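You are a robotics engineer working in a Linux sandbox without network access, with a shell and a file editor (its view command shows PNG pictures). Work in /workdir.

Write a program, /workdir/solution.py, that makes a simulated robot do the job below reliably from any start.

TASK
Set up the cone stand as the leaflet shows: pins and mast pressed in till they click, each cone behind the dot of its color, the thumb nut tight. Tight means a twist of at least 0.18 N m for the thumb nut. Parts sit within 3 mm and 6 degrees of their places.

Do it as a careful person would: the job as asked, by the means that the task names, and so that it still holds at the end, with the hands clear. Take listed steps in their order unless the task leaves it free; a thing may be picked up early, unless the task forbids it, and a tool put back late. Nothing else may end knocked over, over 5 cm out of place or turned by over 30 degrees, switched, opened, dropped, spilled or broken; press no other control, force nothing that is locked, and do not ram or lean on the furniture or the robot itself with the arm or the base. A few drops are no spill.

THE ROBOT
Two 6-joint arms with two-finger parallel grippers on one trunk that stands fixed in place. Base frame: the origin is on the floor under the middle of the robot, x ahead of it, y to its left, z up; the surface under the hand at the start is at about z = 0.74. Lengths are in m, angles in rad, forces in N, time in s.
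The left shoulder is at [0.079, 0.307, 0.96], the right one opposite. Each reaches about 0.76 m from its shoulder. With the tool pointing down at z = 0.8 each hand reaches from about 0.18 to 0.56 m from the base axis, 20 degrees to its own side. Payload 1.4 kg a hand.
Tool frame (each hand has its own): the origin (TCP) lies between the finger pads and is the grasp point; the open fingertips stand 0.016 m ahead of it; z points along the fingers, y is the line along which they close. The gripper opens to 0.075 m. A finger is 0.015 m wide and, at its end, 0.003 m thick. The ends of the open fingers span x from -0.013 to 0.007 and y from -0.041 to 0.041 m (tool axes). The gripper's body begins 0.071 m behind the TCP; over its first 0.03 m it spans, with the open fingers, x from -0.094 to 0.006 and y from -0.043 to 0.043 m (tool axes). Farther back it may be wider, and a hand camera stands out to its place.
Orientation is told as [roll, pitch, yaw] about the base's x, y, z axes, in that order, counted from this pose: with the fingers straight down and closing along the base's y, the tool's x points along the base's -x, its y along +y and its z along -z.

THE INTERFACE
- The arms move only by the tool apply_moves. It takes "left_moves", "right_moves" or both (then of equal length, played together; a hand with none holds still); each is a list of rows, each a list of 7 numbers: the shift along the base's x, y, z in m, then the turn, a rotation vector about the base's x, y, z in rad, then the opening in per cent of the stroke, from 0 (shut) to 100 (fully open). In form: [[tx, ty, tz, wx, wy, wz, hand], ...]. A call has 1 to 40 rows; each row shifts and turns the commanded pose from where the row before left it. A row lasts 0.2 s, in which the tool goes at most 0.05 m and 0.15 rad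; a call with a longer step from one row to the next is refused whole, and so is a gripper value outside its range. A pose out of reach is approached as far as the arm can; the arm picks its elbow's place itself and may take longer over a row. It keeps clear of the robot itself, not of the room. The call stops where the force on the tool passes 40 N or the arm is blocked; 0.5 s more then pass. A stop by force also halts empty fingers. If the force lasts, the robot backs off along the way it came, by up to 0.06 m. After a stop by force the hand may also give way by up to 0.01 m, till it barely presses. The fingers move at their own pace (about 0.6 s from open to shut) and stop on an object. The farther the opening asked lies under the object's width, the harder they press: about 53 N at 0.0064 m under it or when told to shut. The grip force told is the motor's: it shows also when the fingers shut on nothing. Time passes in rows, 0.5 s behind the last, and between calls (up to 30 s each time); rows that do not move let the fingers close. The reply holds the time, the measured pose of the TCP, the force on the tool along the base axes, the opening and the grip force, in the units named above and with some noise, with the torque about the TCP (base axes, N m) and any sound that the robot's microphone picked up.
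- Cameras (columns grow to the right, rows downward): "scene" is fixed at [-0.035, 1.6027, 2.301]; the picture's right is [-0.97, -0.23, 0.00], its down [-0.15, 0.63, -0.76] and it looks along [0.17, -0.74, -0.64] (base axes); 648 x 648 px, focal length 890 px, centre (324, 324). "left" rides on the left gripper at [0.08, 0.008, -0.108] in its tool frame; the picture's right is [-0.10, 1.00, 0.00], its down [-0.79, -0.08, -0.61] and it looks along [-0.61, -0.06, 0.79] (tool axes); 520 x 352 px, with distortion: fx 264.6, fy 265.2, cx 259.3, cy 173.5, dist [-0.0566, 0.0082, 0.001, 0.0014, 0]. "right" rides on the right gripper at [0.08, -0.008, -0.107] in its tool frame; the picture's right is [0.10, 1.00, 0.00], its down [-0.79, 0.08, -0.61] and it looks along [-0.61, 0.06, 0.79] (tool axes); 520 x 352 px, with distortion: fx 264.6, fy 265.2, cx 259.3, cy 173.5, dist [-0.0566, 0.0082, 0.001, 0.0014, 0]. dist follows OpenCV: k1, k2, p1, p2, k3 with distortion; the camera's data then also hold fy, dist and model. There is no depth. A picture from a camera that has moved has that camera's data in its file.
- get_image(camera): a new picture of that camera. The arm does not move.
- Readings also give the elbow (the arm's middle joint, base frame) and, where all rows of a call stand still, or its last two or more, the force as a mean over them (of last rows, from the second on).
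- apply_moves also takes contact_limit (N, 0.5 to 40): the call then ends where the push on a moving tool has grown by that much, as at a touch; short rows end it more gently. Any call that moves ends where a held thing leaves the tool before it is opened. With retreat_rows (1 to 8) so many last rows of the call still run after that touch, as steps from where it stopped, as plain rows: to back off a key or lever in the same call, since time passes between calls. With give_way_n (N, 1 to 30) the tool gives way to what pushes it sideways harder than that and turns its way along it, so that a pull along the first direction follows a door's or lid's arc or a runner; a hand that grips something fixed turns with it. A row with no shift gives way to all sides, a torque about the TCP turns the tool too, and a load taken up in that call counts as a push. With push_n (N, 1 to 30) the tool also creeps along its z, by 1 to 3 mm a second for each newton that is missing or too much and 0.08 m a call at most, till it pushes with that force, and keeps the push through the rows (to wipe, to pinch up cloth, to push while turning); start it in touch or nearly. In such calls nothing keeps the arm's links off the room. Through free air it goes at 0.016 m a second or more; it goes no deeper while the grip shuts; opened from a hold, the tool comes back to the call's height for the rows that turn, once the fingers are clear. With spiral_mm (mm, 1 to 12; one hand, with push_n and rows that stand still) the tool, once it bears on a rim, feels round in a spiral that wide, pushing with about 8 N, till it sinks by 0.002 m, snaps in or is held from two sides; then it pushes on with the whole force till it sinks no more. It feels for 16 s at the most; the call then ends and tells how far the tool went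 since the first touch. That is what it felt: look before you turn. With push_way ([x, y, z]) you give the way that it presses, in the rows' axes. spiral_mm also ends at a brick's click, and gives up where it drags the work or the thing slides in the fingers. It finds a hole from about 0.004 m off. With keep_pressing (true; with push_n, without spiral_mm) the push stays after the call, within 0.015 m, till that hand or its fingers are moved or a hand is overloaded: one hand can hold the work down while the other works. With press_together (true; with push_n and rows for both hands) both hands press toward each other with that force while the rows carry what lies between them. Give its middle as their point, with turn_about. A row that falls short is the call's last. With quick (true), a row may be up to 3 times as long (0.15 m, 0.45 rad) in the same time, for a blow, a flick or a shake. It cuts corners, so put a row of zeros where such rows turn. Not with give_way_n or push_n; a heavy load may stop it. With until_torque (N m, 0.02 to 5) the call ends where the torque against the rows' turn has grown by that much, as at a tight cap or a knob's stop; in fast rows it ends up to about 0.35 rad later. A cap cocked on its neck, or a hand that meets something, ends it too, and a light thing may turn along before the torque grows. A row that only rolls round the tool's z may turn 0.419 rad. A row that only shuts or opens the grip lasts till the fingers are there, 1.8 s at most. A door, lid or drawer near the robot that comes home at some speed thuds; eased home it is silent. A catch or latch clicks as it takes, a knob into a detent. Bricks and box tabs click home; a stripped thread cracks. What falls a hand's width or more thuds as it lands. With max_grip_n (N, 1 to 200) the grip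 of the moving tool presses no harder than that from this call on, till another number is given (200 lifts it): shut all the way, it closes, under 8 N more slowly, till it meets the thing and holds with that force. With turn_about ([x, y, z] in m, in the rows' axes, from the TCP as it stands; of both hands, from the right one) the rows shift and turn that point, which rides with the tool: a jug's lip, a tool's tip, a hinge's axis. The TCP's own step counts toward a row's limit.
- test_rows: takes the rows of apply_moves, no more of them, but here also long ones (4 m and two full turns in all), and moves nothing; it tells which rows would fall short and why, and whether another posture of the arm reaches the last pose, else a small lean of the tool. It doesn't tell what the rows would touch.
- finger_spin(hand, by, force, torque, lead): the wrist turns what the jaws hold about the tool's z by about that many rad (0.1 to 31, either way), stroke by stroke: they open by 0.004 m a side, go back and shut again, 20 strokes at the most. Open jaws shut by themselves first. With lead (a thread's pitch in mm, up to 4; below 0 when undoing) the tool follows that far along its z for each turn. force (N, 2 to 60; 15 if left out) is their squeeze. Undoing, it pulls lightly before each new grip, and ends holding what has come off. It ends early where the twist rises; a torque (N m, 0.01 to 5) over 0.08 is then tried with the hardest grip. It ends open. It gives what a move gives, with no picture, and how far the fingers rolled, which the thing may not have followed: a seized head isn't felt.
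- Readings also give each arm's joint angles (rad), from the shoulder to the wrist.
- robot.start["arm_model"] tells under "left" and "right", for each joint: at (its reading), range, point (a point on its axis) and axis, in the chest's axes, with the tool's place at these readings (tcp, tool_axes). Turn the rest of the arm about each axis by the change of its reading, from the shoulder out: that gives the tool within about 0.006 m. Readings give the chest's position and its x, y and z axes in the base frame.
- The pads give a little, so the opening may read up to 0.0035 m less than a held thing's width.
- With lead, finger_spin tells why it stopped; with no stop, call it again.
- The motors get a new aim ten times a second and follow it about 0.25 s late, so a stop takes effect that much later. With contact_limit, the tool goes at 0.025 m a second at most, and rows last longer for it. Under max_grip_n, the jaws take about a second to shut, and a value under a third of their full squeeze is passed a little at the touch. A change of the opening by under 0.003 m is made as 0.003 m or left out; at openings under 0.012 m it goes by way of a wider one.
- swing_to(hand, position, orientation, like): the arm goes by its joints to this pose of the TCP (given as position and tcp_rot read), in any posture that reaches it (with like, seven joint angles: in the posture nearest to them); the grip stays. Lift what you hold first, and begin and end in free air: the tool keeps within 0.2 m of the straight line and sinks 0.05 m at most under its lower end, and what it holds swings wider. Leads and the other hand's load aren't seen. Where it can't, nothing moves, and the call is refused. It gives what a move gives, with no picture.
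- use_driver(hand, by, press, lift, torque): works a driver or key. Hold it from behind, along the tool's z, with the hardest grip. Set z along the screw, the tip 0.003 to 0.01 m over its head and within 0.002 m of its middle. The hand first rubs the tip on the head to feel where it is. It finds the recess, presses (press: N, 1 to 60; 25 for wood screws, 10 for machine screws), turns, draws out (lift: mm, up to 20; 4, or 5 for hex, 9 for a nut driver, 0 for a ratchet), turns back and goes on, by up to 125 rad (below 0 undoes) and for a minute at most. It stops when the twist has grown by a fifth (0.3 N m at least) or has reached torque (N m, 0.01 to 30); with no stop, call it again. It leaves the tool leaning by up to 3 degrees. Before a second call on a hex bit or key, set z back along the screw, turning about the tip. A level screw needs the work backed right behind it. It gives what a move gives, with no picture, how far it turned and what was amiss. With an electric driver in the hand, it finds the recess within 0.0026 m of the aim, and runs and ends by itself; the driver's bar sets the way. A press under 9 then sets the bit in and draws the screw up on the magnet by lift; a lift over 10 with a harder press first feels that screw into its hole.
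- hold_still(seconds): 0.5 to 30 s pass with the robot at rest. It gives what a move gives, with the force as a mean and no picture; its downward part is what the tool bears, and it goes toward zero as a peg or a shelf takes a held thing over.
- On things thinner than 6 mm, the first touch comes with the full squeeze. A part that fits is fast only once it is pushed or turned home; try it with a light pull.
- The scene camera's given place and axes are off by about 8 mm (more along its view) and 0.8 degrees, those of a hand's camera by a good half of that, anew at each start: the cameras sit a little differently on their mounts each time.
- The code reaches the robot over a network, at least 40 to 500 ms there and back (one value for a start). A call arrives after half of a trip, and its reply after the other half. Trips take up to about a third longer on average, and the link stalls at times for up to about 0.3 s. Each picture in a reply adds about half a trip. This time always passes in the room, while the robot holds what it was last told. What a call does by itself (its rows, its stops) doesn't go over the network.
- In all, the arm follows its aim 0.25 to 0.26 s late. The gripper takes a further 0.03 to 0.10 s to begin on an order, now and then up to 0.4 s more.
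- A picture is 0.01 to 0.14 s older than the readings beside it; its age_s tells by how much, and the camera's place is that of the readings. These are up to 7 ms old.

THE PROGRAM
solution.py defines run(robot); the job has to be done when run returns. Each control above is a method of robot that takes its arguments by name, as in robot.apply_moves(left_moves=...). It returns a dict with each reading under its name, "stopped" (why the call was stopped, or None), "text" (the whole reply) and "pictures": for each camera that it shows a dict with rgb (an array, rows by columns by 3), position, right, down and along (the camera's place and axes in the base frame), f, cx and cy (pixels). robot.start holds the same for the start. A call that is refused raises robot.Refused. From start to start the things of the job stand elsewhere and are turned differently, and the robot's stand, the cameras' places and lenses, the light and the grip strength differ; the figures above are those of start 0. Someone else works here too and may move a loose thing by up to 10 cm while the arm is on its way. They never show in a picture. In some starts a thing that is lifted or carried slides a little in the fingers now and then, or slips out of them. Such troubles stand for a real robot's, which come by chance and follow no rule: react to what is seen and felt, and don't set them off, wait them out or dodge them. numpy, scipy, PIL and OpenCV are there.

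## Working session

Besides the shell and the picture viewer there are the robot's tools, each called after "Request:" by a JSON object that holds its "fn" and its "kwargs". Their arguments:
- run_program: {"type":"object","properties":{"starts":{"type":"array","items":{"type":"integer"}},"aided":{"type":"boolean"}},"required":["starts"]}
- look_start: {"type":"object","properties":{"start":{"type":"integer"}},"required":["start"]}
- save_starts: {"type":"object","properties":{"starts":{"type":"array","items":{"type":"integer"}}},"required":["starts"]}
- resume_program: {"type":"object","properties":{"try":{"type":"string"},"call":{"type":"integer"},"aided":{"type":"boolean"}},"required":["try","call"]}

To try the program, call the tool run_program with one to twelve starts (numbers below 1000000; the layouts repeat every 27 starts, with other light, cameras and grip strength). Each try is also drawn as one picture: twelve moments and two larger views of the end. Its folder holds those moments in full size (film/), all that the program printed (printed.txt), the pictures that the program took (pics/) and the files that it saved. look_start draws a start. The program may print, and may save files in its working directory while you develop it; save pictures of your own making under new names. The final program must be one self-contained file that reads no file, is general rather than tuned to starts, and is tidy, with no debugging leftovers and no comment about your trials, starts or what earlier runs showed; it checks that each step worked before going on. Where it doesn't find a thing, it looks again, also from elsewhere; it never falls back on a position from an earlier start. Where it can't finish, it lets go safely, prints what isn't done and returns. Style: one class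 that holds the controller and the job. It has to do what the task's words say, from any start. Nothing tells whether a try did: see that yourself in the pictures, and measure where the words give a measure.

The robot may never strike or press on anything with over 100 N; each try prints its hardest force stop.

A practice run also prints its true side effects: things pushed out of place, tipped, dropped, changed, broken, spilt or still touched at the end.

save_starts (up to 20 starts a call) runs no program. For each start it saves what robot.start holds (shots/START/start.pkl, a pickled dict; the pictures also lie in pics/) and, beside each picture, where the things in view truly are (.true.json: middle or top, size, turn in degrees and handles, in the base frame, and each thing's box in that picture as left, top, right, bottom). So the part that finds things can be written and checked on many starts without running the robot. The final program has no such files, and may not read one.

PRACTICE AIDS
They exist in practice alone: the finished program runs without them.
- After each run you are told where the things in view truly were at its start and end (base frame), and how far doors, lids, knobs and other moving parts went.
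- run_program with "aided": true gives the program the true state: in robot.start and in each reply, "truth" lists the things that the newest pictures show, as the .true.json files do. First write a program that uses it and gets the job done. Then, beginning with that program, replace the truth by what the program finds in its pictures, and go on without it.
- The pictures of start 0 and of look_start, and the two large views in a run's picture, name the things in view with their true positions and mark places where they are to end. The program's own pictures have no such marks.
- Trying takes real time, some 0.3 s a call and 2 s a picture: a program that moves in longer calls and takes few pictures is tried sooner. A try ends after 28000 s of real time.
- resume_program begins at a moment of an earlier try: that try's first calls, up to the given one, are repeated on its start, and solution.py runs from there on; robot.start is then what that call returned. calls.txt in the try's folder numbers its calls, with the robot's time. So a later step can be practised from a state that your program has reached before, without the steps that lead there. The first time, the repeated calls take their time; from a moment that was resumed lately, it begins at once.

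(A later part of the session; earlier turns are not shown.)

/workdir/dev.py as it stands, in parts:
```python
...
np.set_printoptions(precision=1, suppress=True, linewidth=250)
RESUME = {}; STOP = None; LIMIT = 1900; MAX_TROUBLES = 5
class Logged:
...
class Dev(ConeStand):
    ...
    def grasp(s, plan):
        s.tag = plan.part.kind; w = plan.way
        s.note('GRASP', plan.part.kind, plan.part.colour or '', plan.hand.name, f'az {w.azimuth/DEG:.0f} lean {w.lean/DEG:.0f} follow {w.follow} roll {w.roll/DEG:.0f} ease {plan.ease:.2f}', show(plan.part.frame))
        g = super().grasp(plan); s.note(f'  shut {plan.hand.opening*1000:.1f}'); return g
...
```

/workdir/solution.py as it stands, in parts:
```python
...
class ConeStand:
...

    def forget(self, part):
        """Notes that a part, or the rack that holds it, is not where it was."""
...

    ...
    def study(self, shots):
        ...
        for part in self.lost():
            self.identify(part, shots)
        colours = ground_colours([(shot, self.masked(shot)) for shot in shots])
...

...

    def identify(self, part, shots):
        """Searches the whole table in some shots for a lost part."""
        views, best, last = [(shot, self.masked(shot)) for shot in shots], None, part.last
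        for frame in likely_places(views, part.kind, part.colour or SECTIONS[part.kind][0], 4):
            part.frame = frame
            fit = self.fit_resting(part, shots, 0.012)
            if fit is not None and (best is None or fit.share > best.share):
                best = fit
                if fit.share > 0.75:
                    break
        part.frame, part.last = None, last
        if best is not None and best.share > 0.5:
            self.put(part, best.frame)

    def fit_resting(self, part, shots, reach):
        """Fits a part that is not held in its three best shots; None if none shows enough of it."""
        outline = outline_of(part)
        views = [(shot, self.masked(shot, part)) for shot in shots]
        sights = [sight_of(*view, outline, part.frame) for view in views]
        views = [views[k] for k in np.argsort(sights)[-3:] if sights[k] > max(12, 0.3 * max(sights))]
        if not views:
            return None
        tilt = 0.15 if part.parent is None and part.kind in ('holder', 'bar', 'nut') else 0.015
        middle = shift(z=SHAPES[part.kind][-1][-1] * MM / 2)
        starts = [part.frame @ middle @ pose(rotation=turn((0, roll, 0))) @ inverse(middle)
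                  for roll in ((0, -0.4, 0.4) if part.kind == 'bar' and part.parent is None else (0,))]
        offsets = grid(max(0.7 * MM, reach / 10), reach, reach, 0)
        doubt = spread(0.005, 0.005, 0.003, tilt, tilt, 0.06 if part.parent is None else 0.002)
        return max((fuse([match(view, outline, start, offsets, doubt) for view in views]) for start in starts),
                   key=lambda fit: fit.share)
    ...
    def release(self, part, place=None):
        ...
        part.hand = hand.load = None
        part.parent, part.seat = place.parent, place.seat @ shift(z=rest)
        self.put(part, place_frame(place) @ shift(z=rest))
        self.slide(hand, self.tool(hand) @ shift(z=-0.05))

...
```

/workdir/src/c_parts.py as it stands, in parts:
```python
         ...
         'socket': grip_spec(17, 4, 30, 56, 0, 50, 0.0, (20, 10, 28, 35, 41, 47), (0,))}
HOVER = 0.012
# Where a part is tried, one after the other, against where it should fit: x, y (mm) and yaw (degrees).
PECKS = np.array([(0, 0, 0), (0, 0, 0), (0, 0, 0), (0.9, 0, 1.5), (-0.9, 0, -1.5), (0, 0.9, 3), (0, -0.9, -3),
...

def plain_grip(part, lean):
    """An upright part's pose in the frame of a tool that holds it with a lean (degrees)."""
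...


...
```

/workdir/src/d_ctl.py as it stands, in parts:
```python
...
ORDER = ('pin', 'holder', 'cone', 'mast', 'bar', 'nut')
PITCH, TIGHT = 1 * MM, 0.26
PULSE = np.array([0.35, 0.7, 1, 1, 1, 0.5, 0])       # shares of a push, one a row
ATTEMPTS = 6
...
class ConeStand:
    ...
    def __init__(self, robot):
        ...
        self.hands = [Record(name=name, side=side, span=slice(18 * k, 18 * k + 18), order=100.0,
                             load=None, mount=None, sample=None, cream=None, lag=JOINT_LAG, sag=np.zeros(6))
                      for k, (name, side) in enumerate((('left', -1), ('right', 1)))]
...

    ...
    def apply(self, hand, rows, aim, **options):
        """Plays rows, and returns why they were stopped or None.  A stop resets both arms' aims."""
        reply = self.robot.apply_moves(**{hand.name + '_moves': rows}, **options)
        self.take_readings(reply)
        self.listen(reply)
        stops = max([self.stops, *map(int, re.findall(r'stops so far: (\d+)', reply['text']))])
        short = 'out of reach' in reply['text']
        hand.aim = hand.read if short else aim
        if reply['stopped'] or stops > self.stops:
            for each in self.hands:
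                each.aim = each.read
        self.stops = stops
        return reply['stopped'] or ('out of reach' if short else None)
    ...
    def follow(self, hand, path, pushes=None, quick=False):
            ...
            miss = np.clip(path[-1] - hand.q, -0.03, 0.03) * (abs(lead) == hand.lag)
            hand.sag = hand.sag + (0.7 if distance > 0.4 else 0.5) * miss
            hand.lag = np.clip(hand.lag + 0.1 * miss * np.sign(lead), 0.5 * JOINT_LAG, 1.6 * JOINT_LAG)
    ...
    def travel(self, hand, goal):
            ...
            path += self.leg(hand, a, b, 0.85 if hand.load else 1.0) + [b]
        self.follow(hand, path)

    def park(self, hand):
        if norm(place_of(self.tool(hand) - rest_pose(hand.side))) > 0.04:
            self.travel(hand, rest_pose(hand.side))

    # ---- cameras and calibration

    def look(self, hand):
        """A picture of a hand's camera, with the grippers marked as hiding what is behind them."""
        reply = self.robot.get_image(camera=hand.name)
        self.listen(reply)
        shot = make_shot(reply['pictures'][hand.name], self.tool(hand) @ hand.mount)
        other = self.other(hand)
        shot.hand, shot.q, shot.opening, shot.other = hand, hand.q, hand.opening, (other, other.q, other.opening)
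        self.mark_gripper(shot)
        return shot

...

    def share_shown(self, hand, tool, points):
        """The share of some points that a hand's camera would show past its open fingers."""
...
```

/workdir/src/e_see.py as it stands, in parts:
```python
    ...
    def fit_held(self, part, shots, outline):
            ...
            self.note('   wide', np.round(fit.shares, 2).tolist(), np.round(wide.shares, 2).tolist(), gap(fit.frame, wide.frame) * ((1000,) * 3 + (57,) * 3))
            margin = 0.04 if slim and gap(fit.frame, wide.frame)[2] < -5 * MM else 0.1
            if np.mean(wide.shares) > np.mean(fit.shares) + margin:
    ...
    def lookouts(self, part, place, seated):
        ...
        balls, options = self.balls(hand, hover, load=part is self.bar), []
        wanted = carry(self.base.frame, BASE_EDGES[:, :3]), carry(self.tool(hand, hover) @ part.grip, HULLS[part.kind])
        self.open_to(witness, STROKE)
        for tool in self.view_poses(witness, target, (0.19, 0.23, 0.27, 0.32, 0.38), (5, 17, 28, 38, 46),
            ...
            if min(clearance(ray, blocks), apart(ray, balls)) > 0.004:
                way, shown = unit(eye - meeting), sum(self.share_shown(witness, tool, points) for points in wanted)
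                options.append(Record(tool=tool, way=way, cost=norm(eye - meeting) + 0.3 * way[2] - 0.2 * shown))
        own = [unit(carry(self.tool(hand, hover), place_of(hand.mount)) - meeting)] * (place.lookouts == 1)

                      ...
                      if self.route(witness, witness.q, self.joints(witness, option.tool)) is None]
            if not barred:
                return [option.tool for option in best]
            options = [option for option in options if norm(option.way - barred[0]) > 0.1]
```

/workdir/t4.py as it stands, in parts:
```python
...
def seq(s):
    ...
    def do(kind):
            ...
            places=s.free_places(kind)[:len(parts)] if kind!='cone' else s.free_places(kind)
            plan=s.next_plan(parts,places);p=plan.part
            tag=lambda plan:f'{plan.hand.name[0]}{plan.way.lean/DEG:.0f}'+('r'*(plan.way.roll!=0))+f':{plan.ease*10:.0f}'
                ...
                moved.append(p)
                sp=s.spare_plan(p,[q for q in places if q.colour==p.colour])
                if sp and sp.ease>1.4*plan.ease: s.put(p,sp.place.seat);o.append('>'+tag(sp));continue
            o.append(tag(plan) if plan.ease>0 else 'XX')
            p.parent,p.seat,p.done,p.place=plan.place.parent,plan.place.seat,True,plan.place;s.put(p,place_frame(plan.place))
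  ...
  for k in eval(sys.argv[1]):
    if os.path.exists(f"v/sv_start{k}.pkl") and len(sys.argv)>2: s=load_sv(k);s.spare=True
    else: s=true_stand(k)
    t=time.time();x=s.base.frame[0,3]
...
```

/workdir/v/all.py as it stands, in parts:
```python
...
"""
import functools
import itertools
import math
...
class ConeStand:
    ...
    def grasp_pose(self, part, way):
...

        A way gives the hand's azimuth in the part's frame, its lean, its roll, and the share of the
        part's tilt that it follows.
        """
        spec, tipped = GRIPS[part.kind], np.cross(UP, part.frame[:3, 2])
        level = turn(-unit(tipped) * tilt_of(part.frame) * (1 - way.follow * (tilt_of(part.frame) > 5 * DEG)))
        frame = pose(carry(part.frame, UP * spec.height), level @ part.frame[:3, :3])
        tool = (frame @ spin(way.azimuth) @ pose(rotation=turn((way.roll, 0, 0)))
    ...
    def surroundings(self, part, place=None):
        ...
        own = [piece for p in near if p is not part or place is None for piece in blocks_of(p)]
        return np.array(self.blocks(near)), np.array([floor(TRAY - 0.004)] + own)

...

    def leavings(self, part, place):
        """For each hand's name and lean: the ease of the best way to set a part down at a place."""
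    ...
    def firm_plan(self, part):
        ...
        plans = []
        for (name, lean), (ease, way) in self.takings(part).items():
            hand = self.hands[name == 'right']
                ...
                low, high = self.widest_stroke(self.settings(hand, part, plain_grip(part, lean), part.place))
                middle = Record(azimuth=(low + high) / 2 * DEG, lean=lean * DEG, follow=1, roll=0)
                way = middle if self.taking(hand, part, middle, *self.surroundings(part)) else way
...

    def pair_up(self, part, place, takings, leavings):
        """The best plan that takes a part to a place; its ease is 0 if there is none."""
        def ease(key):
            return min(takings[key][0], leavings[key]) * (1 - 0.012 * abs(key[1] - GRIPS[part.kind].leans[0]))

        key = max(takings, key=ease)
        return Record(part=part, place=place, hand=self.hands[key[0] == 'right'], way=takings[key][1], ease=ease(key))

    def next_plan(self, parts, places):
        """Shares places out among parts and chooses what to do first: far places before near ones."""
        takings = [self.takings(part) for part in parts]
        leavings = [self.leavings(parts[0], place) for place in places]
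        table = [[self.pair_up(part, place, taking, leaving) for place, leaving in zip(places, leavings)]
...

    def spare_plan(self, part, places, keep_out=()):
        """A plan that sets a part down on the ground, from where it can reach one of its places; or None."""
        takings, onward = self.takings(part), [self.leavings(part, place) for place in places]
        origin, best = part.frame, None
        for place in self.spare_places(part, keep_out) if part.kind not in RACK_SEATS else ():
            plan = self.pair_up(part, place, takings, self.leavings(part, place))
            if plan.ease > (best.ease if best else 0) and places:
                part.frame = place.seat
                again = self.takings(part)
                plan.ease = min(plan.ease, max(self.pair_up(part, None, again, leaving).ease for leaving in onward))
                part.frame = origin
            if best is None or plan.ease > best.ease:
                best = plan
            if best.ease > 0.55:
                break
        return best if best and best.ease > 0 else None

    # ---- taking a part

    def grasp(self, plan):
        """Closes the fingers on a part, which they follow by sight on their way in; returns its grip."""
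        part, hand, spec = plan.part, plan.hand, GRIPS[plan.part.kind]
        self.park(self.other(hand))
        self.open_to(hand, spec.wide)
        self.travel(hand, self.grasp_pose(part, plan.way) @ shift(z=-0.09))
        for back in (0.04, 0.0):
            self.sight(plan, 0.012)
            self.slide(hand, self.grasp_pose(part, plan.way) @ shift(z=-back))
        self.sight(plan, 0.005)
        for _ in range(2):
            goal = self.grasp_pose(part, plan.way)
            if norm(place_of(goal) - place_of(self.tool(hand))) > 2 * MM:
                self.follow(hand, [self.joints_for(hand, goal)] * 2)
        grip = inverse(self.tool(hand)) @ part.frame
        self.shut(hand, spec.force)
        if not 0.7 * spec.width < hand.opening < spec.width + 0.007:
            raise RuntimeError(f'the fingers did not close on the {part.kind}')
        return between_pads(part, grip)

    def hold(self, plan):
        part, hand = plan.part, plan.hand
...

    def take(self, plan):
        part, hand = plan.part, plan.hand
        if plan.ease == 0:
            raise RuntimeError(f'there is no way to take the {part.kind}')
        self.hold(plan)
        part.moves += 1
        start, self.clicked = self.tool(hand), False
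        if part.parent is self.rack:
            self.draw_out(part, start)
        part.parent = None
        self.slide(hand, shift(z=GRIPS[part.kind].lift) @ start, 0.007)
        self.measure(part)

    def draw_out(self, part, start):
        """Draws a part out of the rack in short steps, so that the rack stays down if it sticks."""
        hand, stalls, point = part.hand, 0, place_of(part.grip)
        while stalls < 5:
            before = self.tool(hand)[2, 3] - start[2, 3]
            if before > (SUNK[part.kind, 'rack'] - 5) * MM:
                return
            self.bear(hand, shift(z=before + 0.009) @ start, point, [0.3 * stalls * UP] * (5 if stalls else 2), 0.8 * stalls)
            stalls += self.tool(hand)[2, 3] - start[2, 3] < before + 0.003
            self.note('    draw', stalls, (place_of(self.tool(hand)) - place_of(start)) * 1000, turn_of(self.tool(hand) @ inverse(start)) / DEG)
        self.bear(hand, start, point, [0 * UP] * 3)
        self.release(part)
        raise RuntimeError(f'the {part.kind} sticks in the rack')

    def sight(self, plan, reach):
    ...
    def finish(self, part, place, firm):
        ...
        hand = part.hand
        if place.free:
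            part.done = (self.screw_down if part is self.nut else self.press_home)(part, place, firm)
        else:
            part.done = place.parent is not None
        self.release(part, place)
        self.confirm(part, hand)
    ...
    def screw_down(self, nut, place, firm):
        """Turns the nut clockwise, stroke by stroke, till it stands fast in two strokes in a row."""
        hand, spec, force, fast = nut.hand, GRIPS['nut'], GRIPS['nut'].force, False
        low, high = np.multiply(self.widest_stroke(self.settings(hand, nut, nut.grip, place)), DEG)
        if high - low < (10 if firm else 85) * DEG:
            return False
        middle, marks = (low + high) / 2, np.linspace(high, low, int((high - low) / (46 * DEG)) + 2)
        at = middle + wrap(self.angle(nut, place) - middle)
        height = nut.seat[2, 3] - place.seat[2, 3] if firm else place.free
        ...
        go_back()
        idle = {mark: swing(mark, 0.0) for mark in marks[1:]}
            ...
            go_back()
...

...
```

```bash
cd /workdir && cat > e8.py <<'EOF'
from ed import *
sub(E_,"gap(fit.frame, wide.frame)[2] < -5 * MM","gap(fit.frame, wide.frame)[2] < -8 * MM")
sub(A,"import functools\n","import copy\nimport functools\n")
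method(D,'share_shown','''
    def foresee(self, hand, tool, others):
        """A shot from a pose, only to tell what the fingers and the other hand at given joint angles would hide."""
        shot, other = copy.copy(hand.sample), self.other(hand)
        shot.hand, shot.q, shot.opening, shot.other = hand, self.joints(hand, tool), STROKE, (other, others, other.opening)
        shot.hidden = shot.hidden.copy()
        self.mark_gripper(shot)
        return shot
''')
sub(E_,"""        wanted = carry(self.base.frame, BASE_EDGES[:, :3]), carry(self.tool(hand, hover) @ part.grip, HULLS[part.kind])
""","")
sub(E_,"""                way, shown = unit(eye - meeting), sum(self.share_shown(witness, tool, points) for points in wanted)
                options.append(Record(tool=tool, way=way, cost=norm(eye - meeting) + 0.3 * way[2] - 0.2 * shown))
""","""                way, shot = unit(eye - meeting), self.foresee(witness, tool, hover)
                base, held = (in_view(shot, trace(shot, *subject)[1]) for subject in (
                    (self.base.frame, base_outline), (self.tool(hand, hover) @ part.grip, OUTLINES[part.kind])))
                shown = 0.2 * (base.mean() + held.mean()) + 0.4 * min(1.0, held.sum() / 25)
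                options.append(Record(tool=tool, way=way, cost=norm(eye - meeting) + 0.3 * way[2] - shown, n=held.sum()))
""")
sub(E_,"""            if not barred:
""","""            if not barred:
                self.note('  shown', [option.n for option in best], max([option.n for option in options], default=0))
            if not barred:
""")
# anchoring
sub(D,"load=None, mount=None, sample=None, cream=None, lag=JOINT_LAG, sag=np.zeros(6))","load=None, mount=None, sample=None, cream=None, lag=JOINT_LAG, sag=np.zeros(6), adrift=False)")
sub(D,"""        hand.aim = hand.read if short else aim
        if reply['stopped'] or stops > self.stops:
            for each in self.hands:
                each.aim = each.read
""","""        hand.aim = aim
        for each in self.hands if reply['stopped'] or stops > self.stops else [hand] * short:
            each.aim, each.adrift = each.read, True
""")
sub(D,"hand.sag = hand.sag + (0.7 if distance > 0.4 else 0.5) * miss","hand.sag = np.clip(hand.sag + (0.7 if distance > 0.4 else 0.5) * miss, -0.05, 0.05)")
sub(D,"""        self.follow(hand, path)

    def park(""","""        self.follow(hand, path)
        if hand.adrift:
            self.anchor(hand, end)

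    def anchor(self, hand, q):
        \"\"\"After a stop the commanded pose is only roughly known.  In free air, this sets it anew.\"\"\"
        aim = forward(hand.side, q + self.droop(hand, q) - hand.sag)[0]
        angles = Rotation.from_matrix(aim[:3, :3] @ FINGERS_DOWN).as_euler('xyz')
        try:
            reply = self.robot.swing_to(hand=hand.name, position=place_of(aim).tolist(), orientation=angles.tolist(),
                                        like=np.insert(q, 2, 0).tolist())
        except self.robot.Refused:
            return
        hand.sag, hand.adrift = np.zeros(6), False
        self.digest(reply, hand, aim)

    def park(""")
sub(D,"""        \"\"\"Plays rows, and returns why they were stopped or None.  A stop resets both arms' aims.\"\"\"
        reply = self.robot.apply_moves(**{hand.name + '_moves': rows}, **options)
        self.take_readings(reply)
""","""        return self.digest(self.robot.apply_moves(**{hand.name + '_moves': rows}, **options), hand, aim)

    def digest(self, reply, hand, aim):
        \"\"\"Takes in a move's reply, and returns why it was stopped or None.  A stop resets both arms' aims.\"\"\"
        self.take_readings(reply)
""")
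sub(G,"""        grip = inverse(self.tool(hand)) @ part.frame
        self.shut(""","""        grip = inverse(self.tool(hand)) @ part.frame
        miss = carry(grip, UP * spec.height) - carry(inverse(goal) @ part.frame, UP * spec.height)
        if abs(miss[1]) > (spec.wide - spec.width) / 2 - MM or norm(miss) > 0.012:
            raise RuntimeError(f'the fingers did not get round the {part.kind}')
        self.shut(""")
method(G,'take','''
    def take(self, plan):
        """Lifts a part clear of where it stands, and measures how it lies in the fingers."""
        part, hand, lift = plan.part, plan.hand, GRIPS[plan.part.kind].lift
        if plan.ease == 0:
            raise RuntimeError(f'there is no way to take the {part.kind}')
        self.hold(plan)
        part.moves += 1
        start, low, self.clicked = self.tool(hand), part.frame[2, 3], False
        sunk = SUNK[part.kind, 'rack'] * MM if part.parent is self.rack else 0.0
        if sunk and not self.draw_out(part, start, sunk - 5 * MM):
            self.put_back(part, start, 'sticks in the rack')
        part.parent = None
        self.slide(hand, shift(z=lift) @ start, 0.007)
        self.measure(part)
        risen = part.frame[2, 3] - low
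        if sunk and risen < sunk - 4 * MM:
            self.put_back(part, shift(z=-risen) @ self.tool(hand), 'has slid in the fingers')
        if risen < lift - 7 * MM:
            self.slide(hand, shift(z=lift - risen) @ self.tool(hand), 0.007)

    def put_back(self, part, tool, why):
        part.parent = self.rack
        self.bear(part.hand, tool, place_of(part.grip), [0 * UP] * 3)
        self.release(part)
        raise RuntimeError(f'the {part.kind} {why}')
''')
method(G,'draw_out','''
    def draw_out(self, part, start, rise):
        """Draws a part up in short steps, so that the rack stays down if it sticks; tells whether it came."""
        hand, stalls, point = part.hand, 0, place_of(part.grip)
        while stalls < 5:
            before = self.tool(hand)[2, 3] - start[2, 3]
            if before > rise:
                return True
            self.bear(hand, shift(z=before + 0.009) @ start, point, [0.3 * stalls * UP] * (5 if stalls else 2), 0.8 * stalls)
            stalls += self.tool(hand)[2, 3] - start[2, 3] < before + 0.003
            self.note('    draw', stalls, (place_of(self.tool(hand)) - place_of(start)) * 1000, turn_of(self.tool(hand) @ inverse(start)) / DEG)
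        return False
''')
sub(G,"""        hand, spec, force, fast = nut.hand, GRIPS['nut'], GRIPS['nut'].force, False
""","""        hand, spec, force, resisted = nut.hand, GRIPS['nut'], GRIPS['nut'].force, False
""")
sub(G,'''"""Turns the nut clockwise, stroke by stroke, till it stands fast in two strokes in a row."""''','''"""Turns the nut clockwise, stroke by stroke, till it stands fast from the start of a stroke."""''')
sub(G,"""        middle, marks = (low + high) / 2, np.linspace(high, low, int((high - low) / (46 * DEG)) + 2)
""","""        middle, marks = (low + high) / 2, np.linspace(high - 15 * DEG, low, math.ceil((high - low) / (40 * DEG) + 0.6))
""")
sub(G,"""        idle = {mark: swing(mark, 0.0) for mark in marks[1:]}
        for _ in range(int(11 * 2 * math.pi / (high - low))):
            go_back()
            self.shut(hand, force)
            for mark in marks[1:] if height < 1.3 * MM or fast else marks[-1:]:
                height = max(0.0, height - PITCH * (at - mark) / (2 * math.pi))
                twist = swing(mark, 3.0 if height > place.free - PITCH else 0.0) - idle[mark]
                if twist > TIGHT:
                    break
                if twist > TIGHT / 2:
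                    force = min(60, 1.25 * force)
                    self.shut(hand, force)
            if fast and twist > TIGHT:
                return True
            fast = twist > TIGHT
        return False
""","""        idle = {mark: swing(mark, 0.0) for mark in marks}
        for stroke in range(int(11 * 2 * math.pi / (high - low))):
            go_back()
            self.shut(hand, force)
            for mark in marks if height < 1.3 * MM or resisted or stroke == 0 else marks[-1:]:
                height = max(0.0, height - PITCH * (at - mark) / (2 * math.pi))
                twist = swing(mark, 3.0 if height > place.free - PITCH else 0.0) - idle[mark]
                if twist > TIGHT / 2:
                    break
            if resisted and twist > TIGHT and mark == marks[0]:
                return True
            resisted = twist > TIGHT / 2
            force = min(55, force * (1 + 0.2 * resisted))
        return False
""")
sub(G,"fit.step[2] > 3 * MM and part.refits < 2","fit.step[2] > 2.2 * MM and part.refits < 2")
EOF
python3 e8.py && grep -n "swing" runs/028_start10/log.txt | cut -c1-130 | sed -n '1,16p;38,70p'; grep -h confirm runs/028_*/log.txt runs/027_*/log.txt | cut -c1-120 | awk '{$1="";$2="";print}' | sort | cut -c1-80
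```

```text
119:[186 t379]     swing -128->-75 h 6.5 Tz -0.07 lag 0.003 open 38.3 [-0.1  1.5 -0.2]
120:[187 t381]     swing -75->-110 h 6.5 Tz 0.07 lag -0.008 open 38.3 [ 0.9 -1.4 -0.4]
121:[188 t383]     swing -110->-145 h 6.5 Tz 0.09 lag -0.004 open 38.3 [ 0.6 -0.6 -0.7]
122:[189 t385]     swing -145->-180 h 6.5 Tz 0.05 lag -0.003 open 38.3 [ 0.2 -1.3 -0.1]
123:[191 t390]     swing -180->-75 h 6.5 Tz -0.05 lag -0.003 open 38.3 [ 0.2  0.6 -0.5]
124:[193 t396]     swing -75->-180 h 6.2 Tz 0.11 lag 0.009 open 24.9 [ 1.2 -0.1 -0.5]
125:[195 t401]     swing -180->-75 h 6.2 Tz -0.11 lag 0.000 open 37.8 [-0.5 -0.9 -0. ]
126:[197 t407]     swing -75->-180 h 5.9 Tz 0.12 lag 0.009 open 24.9 [ 0.8  1.1 -1. ]
127:[199 t412]     swing -180->-75 h 5.9 Tz -0.08 lag -0.002 open 37.8 [ 0.4 -0.7 -0.4]
128:[201 t418]     swing -75->-180 h 5.6 Tz 0.15 lag 0.003 open 25.1 [ 1.3  0.6 -3.4]
129:[203 t424]     swing -180->-75 h 5.6 Tz -0.03 lag 0.001 open 38.1 [ 0.5  1.4 -0.6]
130:[205 t430]     swing -75->-180 h 5.3 Tz 0.03 lag 0.003 open 24.9 [ 1.2 -1.1 -0.9]
131:[207 t436]     swing -180->-75 h 5.3 Tz -0.07 lag -0.003 open 38.1 [-0.6 -0.5 -1. ]
132:[209 t442]     swing -75->-180 h 5.0 Tz 0.11 lag 0.001 open 24.9 [ 1.   0.6 -1. ]
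133:[211 t448]     swing -180->-75 h 5.0 Tz -0.05 lag 0.003 open 37.8 [-0.3  0.4 -0. ]
134:[213 t454]     swing -75->-180 h 4.8 Tz 0.12 lag 0.010 open 24.4 [ 0.9  0.4 -0.1]
156:[257 t584]     swing -75->-180 h 1.5 Tz 0.11 lag 0.005 open 24.2 [ 0.9  1.6 -1.7]
157:[259 t590]     swing -180->-75 h 1.5 Tz -0.05 lag 0.001 open 38.3 [-0.8  0.   0.9]
158:[261 t596]     swing -75->-180 h 1.3 Tz 0.05 lag 0.008 open 24.0 [0.7 0.8 0.3]
159:[263 t602]     swing -180->-75 h 1.3 Tz -0.03 lag -0.000 open 38.1 [ 0.9 -0.3 -0.2]
160:[265 t606]     swing -75->-110 h 1.2 Tz 0.09 lag 0.006 open 24.2 [ 0.8  1.1 -0.7]
161:[266 t608]     swing -110->-145 h 1.1 Tz 0.09 lag 0.011 open 24.2 [ 0.6  0.5 -1.4]
162:[267 t610]     swing -145->-180 h 1.0 Tz 0.06 lag 0.008 open 24.2 [ 1.1  0.4 -1.7]
163:[269 t615]     swing -180->-75 h 1.0 Tz -0.09 lag 0.001 open 38.1 [-0.4  0.3 -0.1]
164:[271 t619]     swing -75->-110 h 0.9 Tz 0.11 lag 0.006 open 24.2 [ 0.5  1.3 -2.3]
165:[272 t621]     swing -110->-145 h 0.8 Tz 0.06 lag 0.003 open 24.2 [ 0.2  1.  -3.1]
166:[273 t623]     swing -145->-180 h 0.7 Tz 0.07 lag 0.004 open 24.2 [ 1.1  0.7 -2.4]
167:[275 t629]     swing -180->-75 h 0.7 Tz 0.01 lag -0.002 open 38.3 [ 0.1  0.7 -0.6]
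168:[277 t633]     swing -75->-110 h 0.6 Tz 0.08 lag 0.008 open 24.4 [ 1.3  1.3 -0.8]
169:[278 t635]     swing -110->-145 h 0.5 Tz 0.29 lag 0.019 open 24.4 [ 0.8  0.7 -2. ]
170:[280 t638]     swing -145->-180 h 0.4 Tz 0.22 lag 0.023 open 24.4 [ 1.1  2.6 -0.4]
171:[283 t644]     swing -180->-75 h 0.4 Tz -0.06 lag 0.003 open 38.5 [ 0.4 -0.3 -0.6]
172:[285 t648]     swing -75->-110 h 0.3 Tz 0.42 lag 0.035 open 24.9 [ 2.4  0.7 -0.6]
173:[287 t652]     swing -110->-75 h 0.3 Tz -0.03 lag -0.005 open 37.8 [-1.3  0.4  0.2]
174:[289 t656]     swing -75->-110 h 0.2 Tz 0.34 lag 0.039 open 24.9 [ 3.9 -0.2  0.9]
  confirm bar [0.82, 0.79] [ 0.1 -0.2 -1. 0.2 0.6 -0.2]
  confirm bar [0.84, 0.82] [ 0.9 -0.7 1.4 -0.1 -0.3 -0.1]
  confirm bar [0.84, 0.84] [ 1.4 -0.1 -0. 0. -0.5 0.1]
  confirm bar [0.87, 0.82] [ 0.5 0. -0.1 -0.1 -2.3 -0.3]
  confirm bar [0.87, 0.85] [ 0.3 0.3 -0.4 0.1 0.5 -0.1]
  confirm bar [0.88, 0.88] [-0.2 0. -0.4 0.2 0.2 -0.1]
  confirm bar [0.89, 0.81] [ 1. -0.3 -0.4 -0. -1.5 -0.5]
  confirm bar [0.91, 0.75] [ 0.2 0.6 -1.7 0.3 0.4 2.7]
  confirm bar [0.91, 0.81] [ 1.3 -0.1 -0.5 -0.1 -1.2 -0.5]
  confirm bar [0.91, 0.85] [ 0.9 0.7 0. -0.1 -0.5 0.2]
  confirm bar [0.92, 0.83] [ 0.3 -0.2 -0. -0. 0.9 -0.2]
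  confirm bar [0.92, 0.86] [ 1.1 -0. -0.1 -0.1 -0. 0.2]
  confirm bar [0.92, 0.87] [ 0.1 0.1 -1. 0.3 0.2 -0.6]
  confirm bar [0.94, 0.84] [ 0.1 0.1 -0.7 0.2 0.8 0.1]
  confirm mast [0.33, 0.9] [ 0. -1.4 1.9 -1.5 -0.3 0.9]
  confirm mast [0.48, 0.97] [0.1 0.1 0.9 0.1 0. 4.5]
  confirm mast [0.52, 0.9] [-0.1 -0.3 -1.2 -0.2 0.4 4.9]
  confirm mast [0.58, 0.97] [-0.4 0.1 -0. 0.1 0.1 -1.4]
  confirm mast [0.69, 0.91] [-0.3 -0.1 0.2 0.1 -0. 1.2]
  confirm mast [0.7, 0.81] [-0.2 -0.1 -0.8 -0. 0.4 3. ]
  confirm mast [0.7, 0.84] [-0.3 -0.4 0.2 -0.1 0.1 1.1]
  confirm mast [0.7, 0.88] [-0. 0.1 0.3 0.2 -0. 0.1]
  confirm mast [0.78, 0.7] [-0.6 -0. 0.9 0.1 -0.1 3.3]
  confirm mast [0.79, 0.85] [ 0. 0.1 0.5 -0.2 0.2 1.2]
  confirm mast [0.8, 0.83] [-0.5 -0.1 0.4 -0.1 0.1 0.6]
  confirm mast [0.8, 0.92] [-0.3 -0.3 0.4 0.1 0.1 -1.2]
  confirm mast [0.84, 0.9] [ 0.1 0.7 -1.1 0. 0.3 2.4]
  confirm mast [0.84] [-0.2 -0.1 0.2 0.1 0.2 -0.9]
  confirm mast [0.85] [-0. -0. -0.9 -0.1 0.2 0.8]
  confirm mast [0.85] [-0. 0.1 1.8 0.1 -0.2 -1.4]
  confirm mast [0.87, 0.96] [-0.1 -0.2 -0.6 -0. 0.1 2.3]
  confirm mast [0.87] [ 0.2 -0. -0.4 0.1 1.4 -1.7]
  confirm mast [0.88, 0.75] [-0.1 -0.1 -0.2 -0.9 0.3 -1.1]
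  confirm mast [0.88, 0.82] [-0.3 -0.3 -0.6 0. 0.2 0.5]
  confirm mast [0.91, 0.83] [-0.8 0.2 1.1 -0. 0.2 3.8]
  confirm mast [0.91, 0.85] [-0.4 -0. 0.2 0.1 -0. 3.9]
  confirm mast [0.92, 0.87] [-0.3 0.3 1.2 -0.2 -0. 4.9]
  confirm mast [0.94, 0.89] [ 0.1 -0.2 0.1 0.5 -0. 1.9]
  confirm nut [0.71] [ 0.5 -0.1 0.2 -0.1 0.8 -1. ]
  confirm nut [0.73] [ 0.6 0.1 -0.2 -0.3 0.5 -0.3]
  confirm nut [0.75] [ 0.3 0. 0.6 -0.2 0.2 -0.3]
  confirm nut [0.78, 0.76] [-0. 0.1 -0.1 -0.1 0.4 0.9]
  confirm nut [0.82] [ 0.6 -0.4 -0.1 -0. 1.1 -0.2]
  confirm nut [0.87] [ 0.8 -0.8 -0.7 0.1 1.2 -0.9]
  confirm nut [0.8] [ 2.1 -1.2 4.8 0.3 -0.1 -0.1]
  confirm nut [0.91, 0.81] [-0.3 0.3 -0.1 -0.3 0.6 -1. ]
  confirm nut [0.91] [ 0.8 -0.1 -0.8 0.1 0.6 0.7]
  confirm nut [0.95, 0.98] [ 0.1 -0.2 -0.1 -0.3 0.3 -0.2]
  confirm nut [0.96, 0.68] [ 0.3 0. 0. -0. 0.5 -0.2]
  fit confirm bar 0.94 d [3.6 0.1 0.6] z 748.6 tilt 1.1
  fit confirm bar 0.96 d [1.3 2.8 1.2] z 741.2 tilt 1.1
  fit confirm bar 0.97 d [-1.2 -1.2 -0.2] z 747.8 tilt 0.4
  fit confirm bar 0.98 d [1.9 0.2 1.3] z 749.3 tilt 0.6
  fit confirm holder 0.70 d [ 2.9 0.6 -2.9] z 745.1 tilt 1.9
  fit confirm holder 0.81 d [ 1. -1.3 -3. ] z 745.0 tilt 1.4
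  fit confirm holder 0.90 d [-0.9 -0.2 -1.9] z 746.1 tilt 0.4
  fit confirm holder 0.90 d [-1.7 -0.2 -3. ] z 745.0 tilt 1.4
  fit confirm holder 0.91 d [ 1.3 1.2 -2.1] z 745.9 tilt 1.0
  fit confirm holder 0.92 d [-1.3 1.4 -2.6] z 745.4 tilt 1.2
  fit confirm holder 0.92 d [2.7 1.1 0.2] z 748.2 tilt 0.4
  fit confirm holder 0.93 d [-0.2 0.2 -1.5] z 746.5 tilt 0.3
  fit confirm holder 0.93 d [-0.4 0.3 -1. ] z 747.0 tilt 0.2
  fit confirm holder 0.96 d [1.2 0.6 0.5] z 740.5 tilt 0.6
  fit confirm mast 0.77 d [ 0.7 -8.2 -0. ] z 740.0 tilt 0.3
  fit confirm mast 0.91 d [-4.9 7.6 -1.3] z 738.7 tilt 0.1
  fit confirm nut 0.78 d [ 0.6 0.1 -1.7] z 746.3 tilt 1.2
  fit confirm nut 0.92 d [-0.7 1.1 -3. ] z 737.0 tilt 0.9
```

```bash
cd /workdir && cat > t37.py <<'EOF'
import re,glob,numpy as np
for f in sorted(glob.glob('runs/02[78]_*/log.txt')):
    idle={};out=[]
    for l in open(f):
        if 'GRASP' in l: idle={};out.append('|') if out else 0
        m=re.search(r'swing (\S+)->(\S+) h (\S+) Tz (\S+) lag (\S+) open (\S+)',l)
        if not m: continue
        a,b,h,T,lag,o=map(float,m.groups());t=(T+10*lag)/2
        if b>=a: continue
        if o>30: idle[b]=t
        elif b in idle: out.append(f'{(t-idle[b])*100:.0f}')
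    if len(out)>5: print(f[5:-8],' '.join(out).strip('| '))
EOF
python3 t37.py
```

```text
027_start0 3 1 -2 5 4 4 4 2 0 4 4 5 4 5 8 5 5 5 33
027_start2 -4 2 6 8 7 9 10 5 4 9 8 1 1 8 -1 3 12 -2 3 7 2 1 6 5 4 11 1 6 10 -2 1 6 -1 1 13 -1 2 10 31
027_start8 8 1 -2 2 3 2 2 -1 0 3 1 3 6 4 6 4 0 4 2 -2 1 -1 -1 5 2 4
028_start0 5 5 5 6 4 2 3 6 6 5 5 2 5 6 -5 1 5 2 2 9 0 1 5 4 1 8 22 14 | 18 6 20 | 19
028_start1 3 3 9 4 10 2 5 8 10 7 -2 3 0 2 -2 4 6 3 1 16 36 25
028_start10 9 10 8 2 5 10 6 8 4 12 8 7 8 6 7 3 7 6 8 8 6 9 2 5 8 22 21 39 37
028_start12 0 4 2 3 8 6 3 2 2 5 0 0 5 2 6 0 7 2 8 3 3 2 5 5 6 50 38
028_start14 2 -3 3 -2 -1 -2 -1 2 -6 2 0 0 -4 -7 -3 -6 -2 -5 5 -1 0 2 -2 -3 3 27 13 30
028_start20 4 0 4 0 -1 3 6 -1 -0 3 0 5 7 4 5 2 8 4 2 5 -2 -1 2 10 2 10 26 23 8 13 30 32
028_start7 1 8 2 1 2 4 8 3 3 6 6 2 4 4 2 0 6 4 -4 11 32 20 30
```

```bash
cd /workdir && cat > e9.py <<'EOF'
from ed import *
sub(G,"""                if twist > TIGHT / 2:
                    break""","""                if twist > STIFF:
                    break""")
sub(G,"resisted = twist > TIGHT / 2","resisted = twist > STIFF")
sub(G,"range(int(11 * 2 * math.pi / (high - low))):","range(int(10 * 2 * math.pi / (high - low)) + 10):")
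sub(D,"PITCH, TIGHT = 1 * MM, 0.26\n","PITCH, STIFF, TIGHT = 1 * MM, 0.15, 0.26    # of the nut's thread; twists where it bears and where it is tight\n")
sub(C,"""HOVER = 0.012
""","""# Further grips, good only for fetching a part from where it is hard to reach: the lean (degrees), and how
# far past the part's middle the pads lie (mm).
FETCHING = {'holder': [(41, -9), (46, -9), (50, -9), (54, -9)], 'cone': [(54, 0), (54, -9), (62, -9)],
            'bar': [(-8, 0), *itertools.product((-8, 5, 20, 35), (-90, -45, 45, 90))], 'nut': [(48, 0)]}
HOVER = 0.012
""")
method(C,'plain_grip','''
def plain_grip(part, lean, past=0):
    """An upright part's pose in the frame of a tool that holds it with a lean (degrees), past its middle (mm)."""
    spec = GRIPS[part.kind]
    return inverse(spin(spec.azimuths[0] * DEG) @ hand_pose((past * MM, 0, spec.height), 0, lean * DEG)
                   @ shift(z=-spec.ahead))
''')
sub(F,"""        A way gives the hand's azimuth in the part's frame, its lean, its roll, and the share of the
        part's tilt that it follows.
""","""        A way gives the hand's azimuth in the part's frame, its lean, its roll, the share of the part's
        tilt that it follows, and how far past the part's middle it grips.
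""")
sub(F,"frame = pose(carry(part.frame, UP * spec.height), level @ part.frame[:3, :3])","frame = pose(carry(part.frame @ spin(way.azimuth), (way.past, 0, spec.height)), level @ part.frame[:3, :3])")
sub(F,"np.array([floor(TRAY - 0.004)] + own)","np.array([floor(TRAY - 0.004)] + self.rims + own)")
method(F,'takings','''
    def styles(self, part, fetching):
        """Each hand's name with each lean and offset that it may hold a part with."""
        grips = [(lean, 0) for lean in GRIPS[part.kind].leans] + FETCHING.get(part.kind, []) * fetching
        return [(hand.name, *grip) for hand in self.hands for grip in grips]

    def takings(self, part, fetching=False):
        """For each style: the ease of the best way to take a part, and that way."""
        spec, blocks, found = GRIPS[part.kind], self.surroundings(part), {}
        fits = [(1, 0)] + [(0.5, 0), (0, 0)] * (tilt_of(part.frame) > 5 * DEG)
        fits += [(1, roll) for roll in (-9, 9, -17, 17) if part.parent is None]
        for name, lean, past in self.styles(part, fetching):
            hand, best = self.hands[name == 'right'], (0.0, None)
            for follow, roll in fits:
                worth = 1 - (abs(roll) + (1 - follow) * tilt_of(part.frame) / DEG) / 30
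                for azimuth in spec.azimuths if worth > best[0] else ():
                    way = Record(azimuth=azimuth * DEG, lean=lean * DEG, follow=follow, roll=roll * DEG, past=past * MM)
                    best = max(best, (worth * self.taking(hand, part, way, *blocks), way), key=lambda pair: pair[0])
            found[name, lean, past] = best
        return found
''')
method(F,'leavings','''
    def leavings(self, part, place, styles):
        """For each style: the ease of the best way to set a part down at a place."""
        return {(name, *grip): max(self.settings(self.hands[name == 'right'], part, plain_grip(part, *grip), place).values())
                for name, *grip in styles}
''')
sub(F,"for (name, lean), (ease, way) in self.takings(part).items():","for (name, lean, _), (ease, way) in self.takings(part).items():")
sub(F,"middle = Record(azimuth=(low + high) / 2 * DEG, lean=lean * DEG, follow=1, roll=0)","middle = Record(azimuth=(low + high) / 2 * DEG, lean=lean * DEG, follow=1, roll=0, past=0)")
sub(G,"for (name, _), (ease, way) in self.takings(handle).items():","for (name, *_), (ease, way) in self.takings(handle).items():")
method(F,'pair_up','''
    def pair_up(self, part, place, takings, leavings):
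        """The best plan that takes a part to a place; its ease is 0 if there is none."""
        def ease(style):
            _, lean, past = style
            worth = (1 - 0.012 * abs(lean - GRIPS[part.kind].leans[0])) * (0.85 - 0.003 * abs(past) if past else 1)
            return min(takings[style][0], leavings.get(style, 0)) * worth

        style = max(takings, key=ease)
        return Record(part=part, place=place, hand=self.hands[style[0] == 'right'], way=takings[style][1], ease=ease(style))
''')
sub(F,"leavings = [self.leavings(parts[0], place) for place in places]","leavings = [self.leavings(parts[0], place, takings[0]) for place in places]")
method(F,'spare_plan','''
    def spare_plan(self, part, places, keep_out=()):
        """A plan that sets a part down on the ground, from where it can reach one of its places; or None."""
        takings = {style: taking for style, taking in self.takings(part, True).items() if taking[0] > 0}
        onward = [self.leavings(part, place, self.styles(part, False)) for place in places]
        origin, best = part.frame, None
        for place in self.spare_places(part, keep_out) if takings and part.kind not in RACK_SEATS else ():
            plan = self.pair_up(part, place, takings, self.leavings(part, place, takings))
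            if plan.ease > (best.ease if best else 0) and places:
                part.frame = place.seat
                again = self.takings(part)
                plan.ease = min(plan.ease, max(self.pair_up(part, None, again, leaving).ease for leaving in onward))
                part.frame = origin
            if best is None or plan.ease > best.ease:
                best = plan
            if best.ease > 0.55:
                break
        return best if best and best.ease > 0 else None

    def clearing_plan(self, part):
        """A plan that takes away what keeps the hands from a part, or None.  The mast waits in its socket."""
        near = [other for other in self.parts if other is not part and other.kind in ORDER[1:] and not other.place
                and other.moves < 3 and norm(other.frame[:2, 3] - part.frame[:2, 3]) < 0.25]
        for other in sorted(near, key=lambda other: norm(other.frame[:2, 3] - part.frame[:2, 3])):
            frame, other.frame = other.frame, None
            helps = any(ease for ease, _ in self.takings(part, True).values())
            other.frame = frame
            if helps:
                plan = (self.next_plan([other], self.free_places('mast')) if other is self.mast
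                        else self.spare_plan(other, [], [block(part.frame, 0, 0, 0.14, TABLE, TABLE + 0.1)]))
                if plan and plan.ease > 0:
                    return plan
        return None

    def best_move(self, parts, places):
        """The plan for the next of some parts, or for a move that makes it easier."""
        plan = self.next_plan(parts, places)
        if plan.ease < 0.35 and plan.part.moves < 2 or plan.ease == 0 and plan.part.moves < 4:
            spare = self.spare_plan(plan.part, [place for place in places if place.colour == plan.part.colour])
            if spare and spare.ease > 1.4 * plan.ease:
                return spare
        return plan if plan.ease > 0 else self.clearing_plan(plan.part) or plan
''')
sub(G,"""            plan = self.next_plan(parts, places)
            if plan.ease < 0.35 and plan.part.moves < 2:
                spare = self.spare_plan(plan.part, [place for place in places if place.colour == plan.part.colour])
                plan = spare if spare and spare.ease > 1.4 * plan.ease else plan
            self.take(plan)
            held, places = plan.part, [plan.place]
        options = [(max(self.settings(held.hand, held, held.grip, place).values()), place) for place in places
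                   if held.kind == kind and (place.parent is None or place.colour == held.colour)]
""","""            plan = self.best_move(parts, places)
            self.take(plan)
            held, places = plan.part, [plan.place]
        elif held is self.mast:
            places = self.free_places('mast')
        options = [(max(self.settings(held.hand, held, held.grip, place).values()), place) for place in places
                   if place.kind == held.kind and (place.parent is None or place.colour == held.colour)]
""")
sub(G,"""        if place.free:
            part.done = (self.screw_down if part is self.nut else self.press_home)(part, place, firm)
        else:
            part.done = place.parent is not None
""","""        if place.parent is not None and part.kind == self.unfitted()[0].kind:
            part.done = not place.free or (self.screw_down if part is self.nut else self.press_home)(part, place, firm)
""")
sub('dev.py',"roll {w.roll/DEG:.0f} ease","roll {w.roll/DEG:.0f} past {w.past*1000:.0f} ease")
t=open('t4.py').read()
a=t.index("            plan=s.next_plan(parts,places)");b=t.index("            o.append(tag(plan) if plan.ease>0")
t=t[:a]+'''            plan=s.best_move(parts,places) if hasattr(s,'spare') else s.next_plan(parts,places);p=plan.part;p.moves+=1
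            tag=lambda plan:f'{plan.hand.name[0]}{plan.way.lean/DEG:.0f}'+('r'*(plan.way.roll!=0))+(f'p{plan.way.past*1000:.0f}' if plan.way.past else '')+f':{plan.ease*10:.0f}'
            if plan.place.parent is None: s.put(p,plan.place.seat);o.append(p.kind*(p.kind!=kind)+'>'+tag(plan));continue
            if p.kind!=kind: o.append(p.kind)
'''+t[b:]
t=t.replace('''s=load_sv(k);s.spare=True''','''s=load_sv(k);s.spare=True
    elif glob.glob(f'runs/028_start{k}/cp_01*') and len(sys.argv)>2: s=from_cp(glob.glob(f'runs/028_start{k}/cp_01*')[0]);s.spare=True''')
open('t4.py','w').write(t)
EOF
python3 e9.py && (python3 t4.py "[13,3,21,9]" 1 > v/o1.txt 2>&1 & python3 t4.py "[6,26,5,4]" 1 > v/o2.txt 2>&1; wait; cat v/o1.txt v/o2.txt); ls v/*.pkl; ls runs/029_start15
```

```text
13 0.548,-0.03 clear holder l28:8 [412. 236. 748.] pull socket r41:9 0.395 P l25:10 l25:10 l25:10 l25:10 H l20:9 l12:10 l12:10 >l54rp-9:1 l28:8 C r30:8 r15:10 r15:10 r30:8 M l37:7 B r23:6 N l32:9 34s
3 0.409,-0.09 P l25:10 l25:10 l25:10 r32:9 H l28:8 l12:9 l12:10 r12:10 C r15:10 r15:10 r15:9 r15:9 M l43:6 B >r-8p-90:3 r30:7 N l38:8 30s
21 0.502,0.07 clear holder r12:10 [ 316. -148.  740.] clear holder l12:10 [400. 296. 748.] pull socket l28:10 0.395 P l25:10 l25:10 l25:10 l25:10 H l12:10 r12:10 l35:7 l41:6 C r36:7 r23:8 r15:10 r23:9 M l31:8 B r44:5 N l20:10 31s
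9 0.428,-0.02 P l25:9 l25:10 l25:10 l25:10 H l41:6 l12:9 l12:10 r12:10 C r30:8 r15:10 r15:10 r15:9 M l31:8 B r35:6 N l32:8 27s
6 0.404,0.00 P l25:10 l25:10 l25:10 l25:10 H l12:10 l12:8 r12:10 l12:10 C r30:8 r15:9 r15:10 r15:10 M l25:9 B >r-8rp90:2 r30r:5 N l26:9 28s
26 0.403,-0.02 P l25:10 l25:10 l25:10 l25:10 H l3:9 r12:10 l12:10 >r54p-9:1 l20:9 C r23:9 r15:10 r15:10 r15:9 M l31:8 B >r-8rp90:1 l35:7 N l32:8 36s
5 0.410,-0.03 P l25:9 l25:10 l25:10 l25:10 H l35:7 l12:10 l12:10 l3:3 C r23:9 r15:10 r15:10 r15:10 M l31:8 B r30:7 N l32:8 36s
4 0.403,0.06 P l25:10 l25:10 l25:10 l25:10 H r12:10 l12:10 l3:3 l3:2 C r36:7 r23:9 r15:10 r15:10 M l18:10 B >r15:7 l30:8 N l20:10 43s
v/cal8.pkl
v/cal_024_start0.pkl
v/cal_024_start1.pkl
v/cal_024_start10.pkl
v/cal_024_start12.pkl
v/cal_024_start13.pkl
v/cal_024_start14.pkl
v/cal_024_start16.pkl
v/cal_024_start2.pkl
v/cal_024_start7.pkl
v/cal_024_start8.pkl
v/e1.pkl
v/e2.pkl
v/mosaics.pkl
v/res.pkl
v/sv_start0.pkl
v/sv_start1.pkl
v/sv_start10.pkl
v/sv_start13.pkl
v/sv_start2.pkl
v/sv_start21.pkl
v/sv_start23.pkl
v/sv_start26.pkl
v/sv_start3.pkl
v/sv_start5.pkl
v/sv_start6.pkl
v/sv_start9.pkl
calls.txt
film
film.png
log.txt
pics
printed.txt
solution.py
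```

```bash
cd /workdir && cat > e10.py <<'EOF'
from ed import *
method(E_,'identify','''
    def identify(self, part, shots):
        """Searches some shots for a lost part: on the whole table and, once it was handled, in the seats for it."""
        views, places, best, last = [(shot, self.masked(shot)) for shot in shots], [], (0.5, None, None), part.last
        if part.moves:
            places = [place for place in self.free_places(part.kind) if place.colour == part.colour] + self.rack_places(part)
        if part.kind in SECTIONS:
            frames = likely_places(views, part.kind, part.colour or SECTIONS[part.kind][0], 4)
            places += [new_place(part.kind, None, frame) for frame in frames]
        for place in places:
            if best[0] < 0.75 and (place.parent is None or place.parent.frame is not None):
                part.parent, part.frame = place.parent, place_frame(place)
                fit = self.fit_resting(part, shots, 0.012 if place.parent is None else 0.002)
                if fit is not None and (share := fit.share - 0.15 * (place.parent is not None)) > best[0]:
                    best = share, place, fit.frame
        part.parent, part.frame, part.last = None, None, last
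        _, place, frame = best
        if place is not None and place.parent is None:
            self.put(part, frame)
        elif place is not None:
            self.lodge(part, place, place.free)
            part.place = None if place.parent is self.rack else place

    def rack_places(self, part):
        """The rack's empty seats for a part."""
        taken = [place_of(other.seat) for other in self.parts if other.kind == part.kind and other.parent is self.rack]
        return [new_place(part.kind, self.rack, seat, SUNK[part.kind, 'rack'], 0, 8, 1, 1.0)
                for seat in RACK_SEATS.get(part.kind, ()) if all(norm(place_of(seat) - other) > 0.02 for other in taken)]
''')
sub(D,'''    def forget(self, part):''','''    def lodge(self, part, place, height):
        """Notes that a part rests at a place, so far above its seat."""
        part.parent, part.seat = place.parent, place.seat @ shift(z=height)
        self.put(part, place_frame(place) @ shift(z=height))

    def forget(self, part):''')
sub(G,"""        part.parent, part.seat = place.parent, place.seat @ shift(z=rest)
        self.put(part, place_frame(place) @ shift(z=rest))
""","""        self.lodge(part, place, rest)
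""")
sub('dev.py',"LIMIT = 1900; MAX_TROUBLES = 5","LIMIT = 2500; MAX_TROUBLES = 6")
EOF
python3 e10.py && ./mk.sh dev.py && python3 -c "
import ast;ast.parse(open('solution.py').read())" && python3 -m pyflakes solution.py 2>/dev/null | head; python3 t6.py "[1,10]"; cat mk.sh
```

```text
1 pl own 16/60/33 32/-59/25 0.8s; pl own 17/45/44 32/-20/25 1.1s; pl own 17/45/44 32/-18/25 1.8s; pr own 15/-6/32 32/109/25 0.3s; hl own 14/15/-16 27/-89/25 1.0s; hl own 13/60/7 32/-10/25 1.2s; hl own 11/16/27 32/-48/25 0.8s; hr own 11/-7/23 32/99/25 0.3s; cr own 14/-37/22 32/66/25 0.6s; cr own 14/-82/37 32/111/25 0.6s; cr own 14/38/37 32/105/25 0.5s; cr own 14/38/37 32/99/25 0.4s; ml own 19/90/43 32/-2/25 32/-92/25 1.1s; br own 14/-96/13 30/98/16 30/38/16 0.5s; nl own 15/45/15 25/-82/14 0.5s;
10 pl own 16/48/44 32/-80/25 0.8s; pl own 16/48/44 32/-49/25 0.9s; pl own 16/33/44 32/-116/25 0.8s; pl own 16/33/44 32/-51/25 0.7s; hl own 11/78/23 32/-99/25 0.7s; hl own 11/34/23 32/-46/25 0.6s; hr own 10/-42/25 32/40/25 0.6s; hl own 11/33/21 32/-51/25 0.5s; cr own 13/-48/24 32/50/25 0.7s; cr own 13/-78/40 32/28/25 1.6s; cr own 13/-79/39 32/25/25 1.5s; cr own 13/-78/40 32/40/25 0.6s; ml own 21/3/57 32/-98/25 38/-68/33 2.2s; bl own 13/92/14 30/-28/16 30/-88/16 0.7s; nl own 14/33/32 30/-58/16 0.5s;
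#!/bin/bash
cd /workdir; cat src/[a-z]_*.py "$@" > solution.py; python3 -m py_compile solution.py
```

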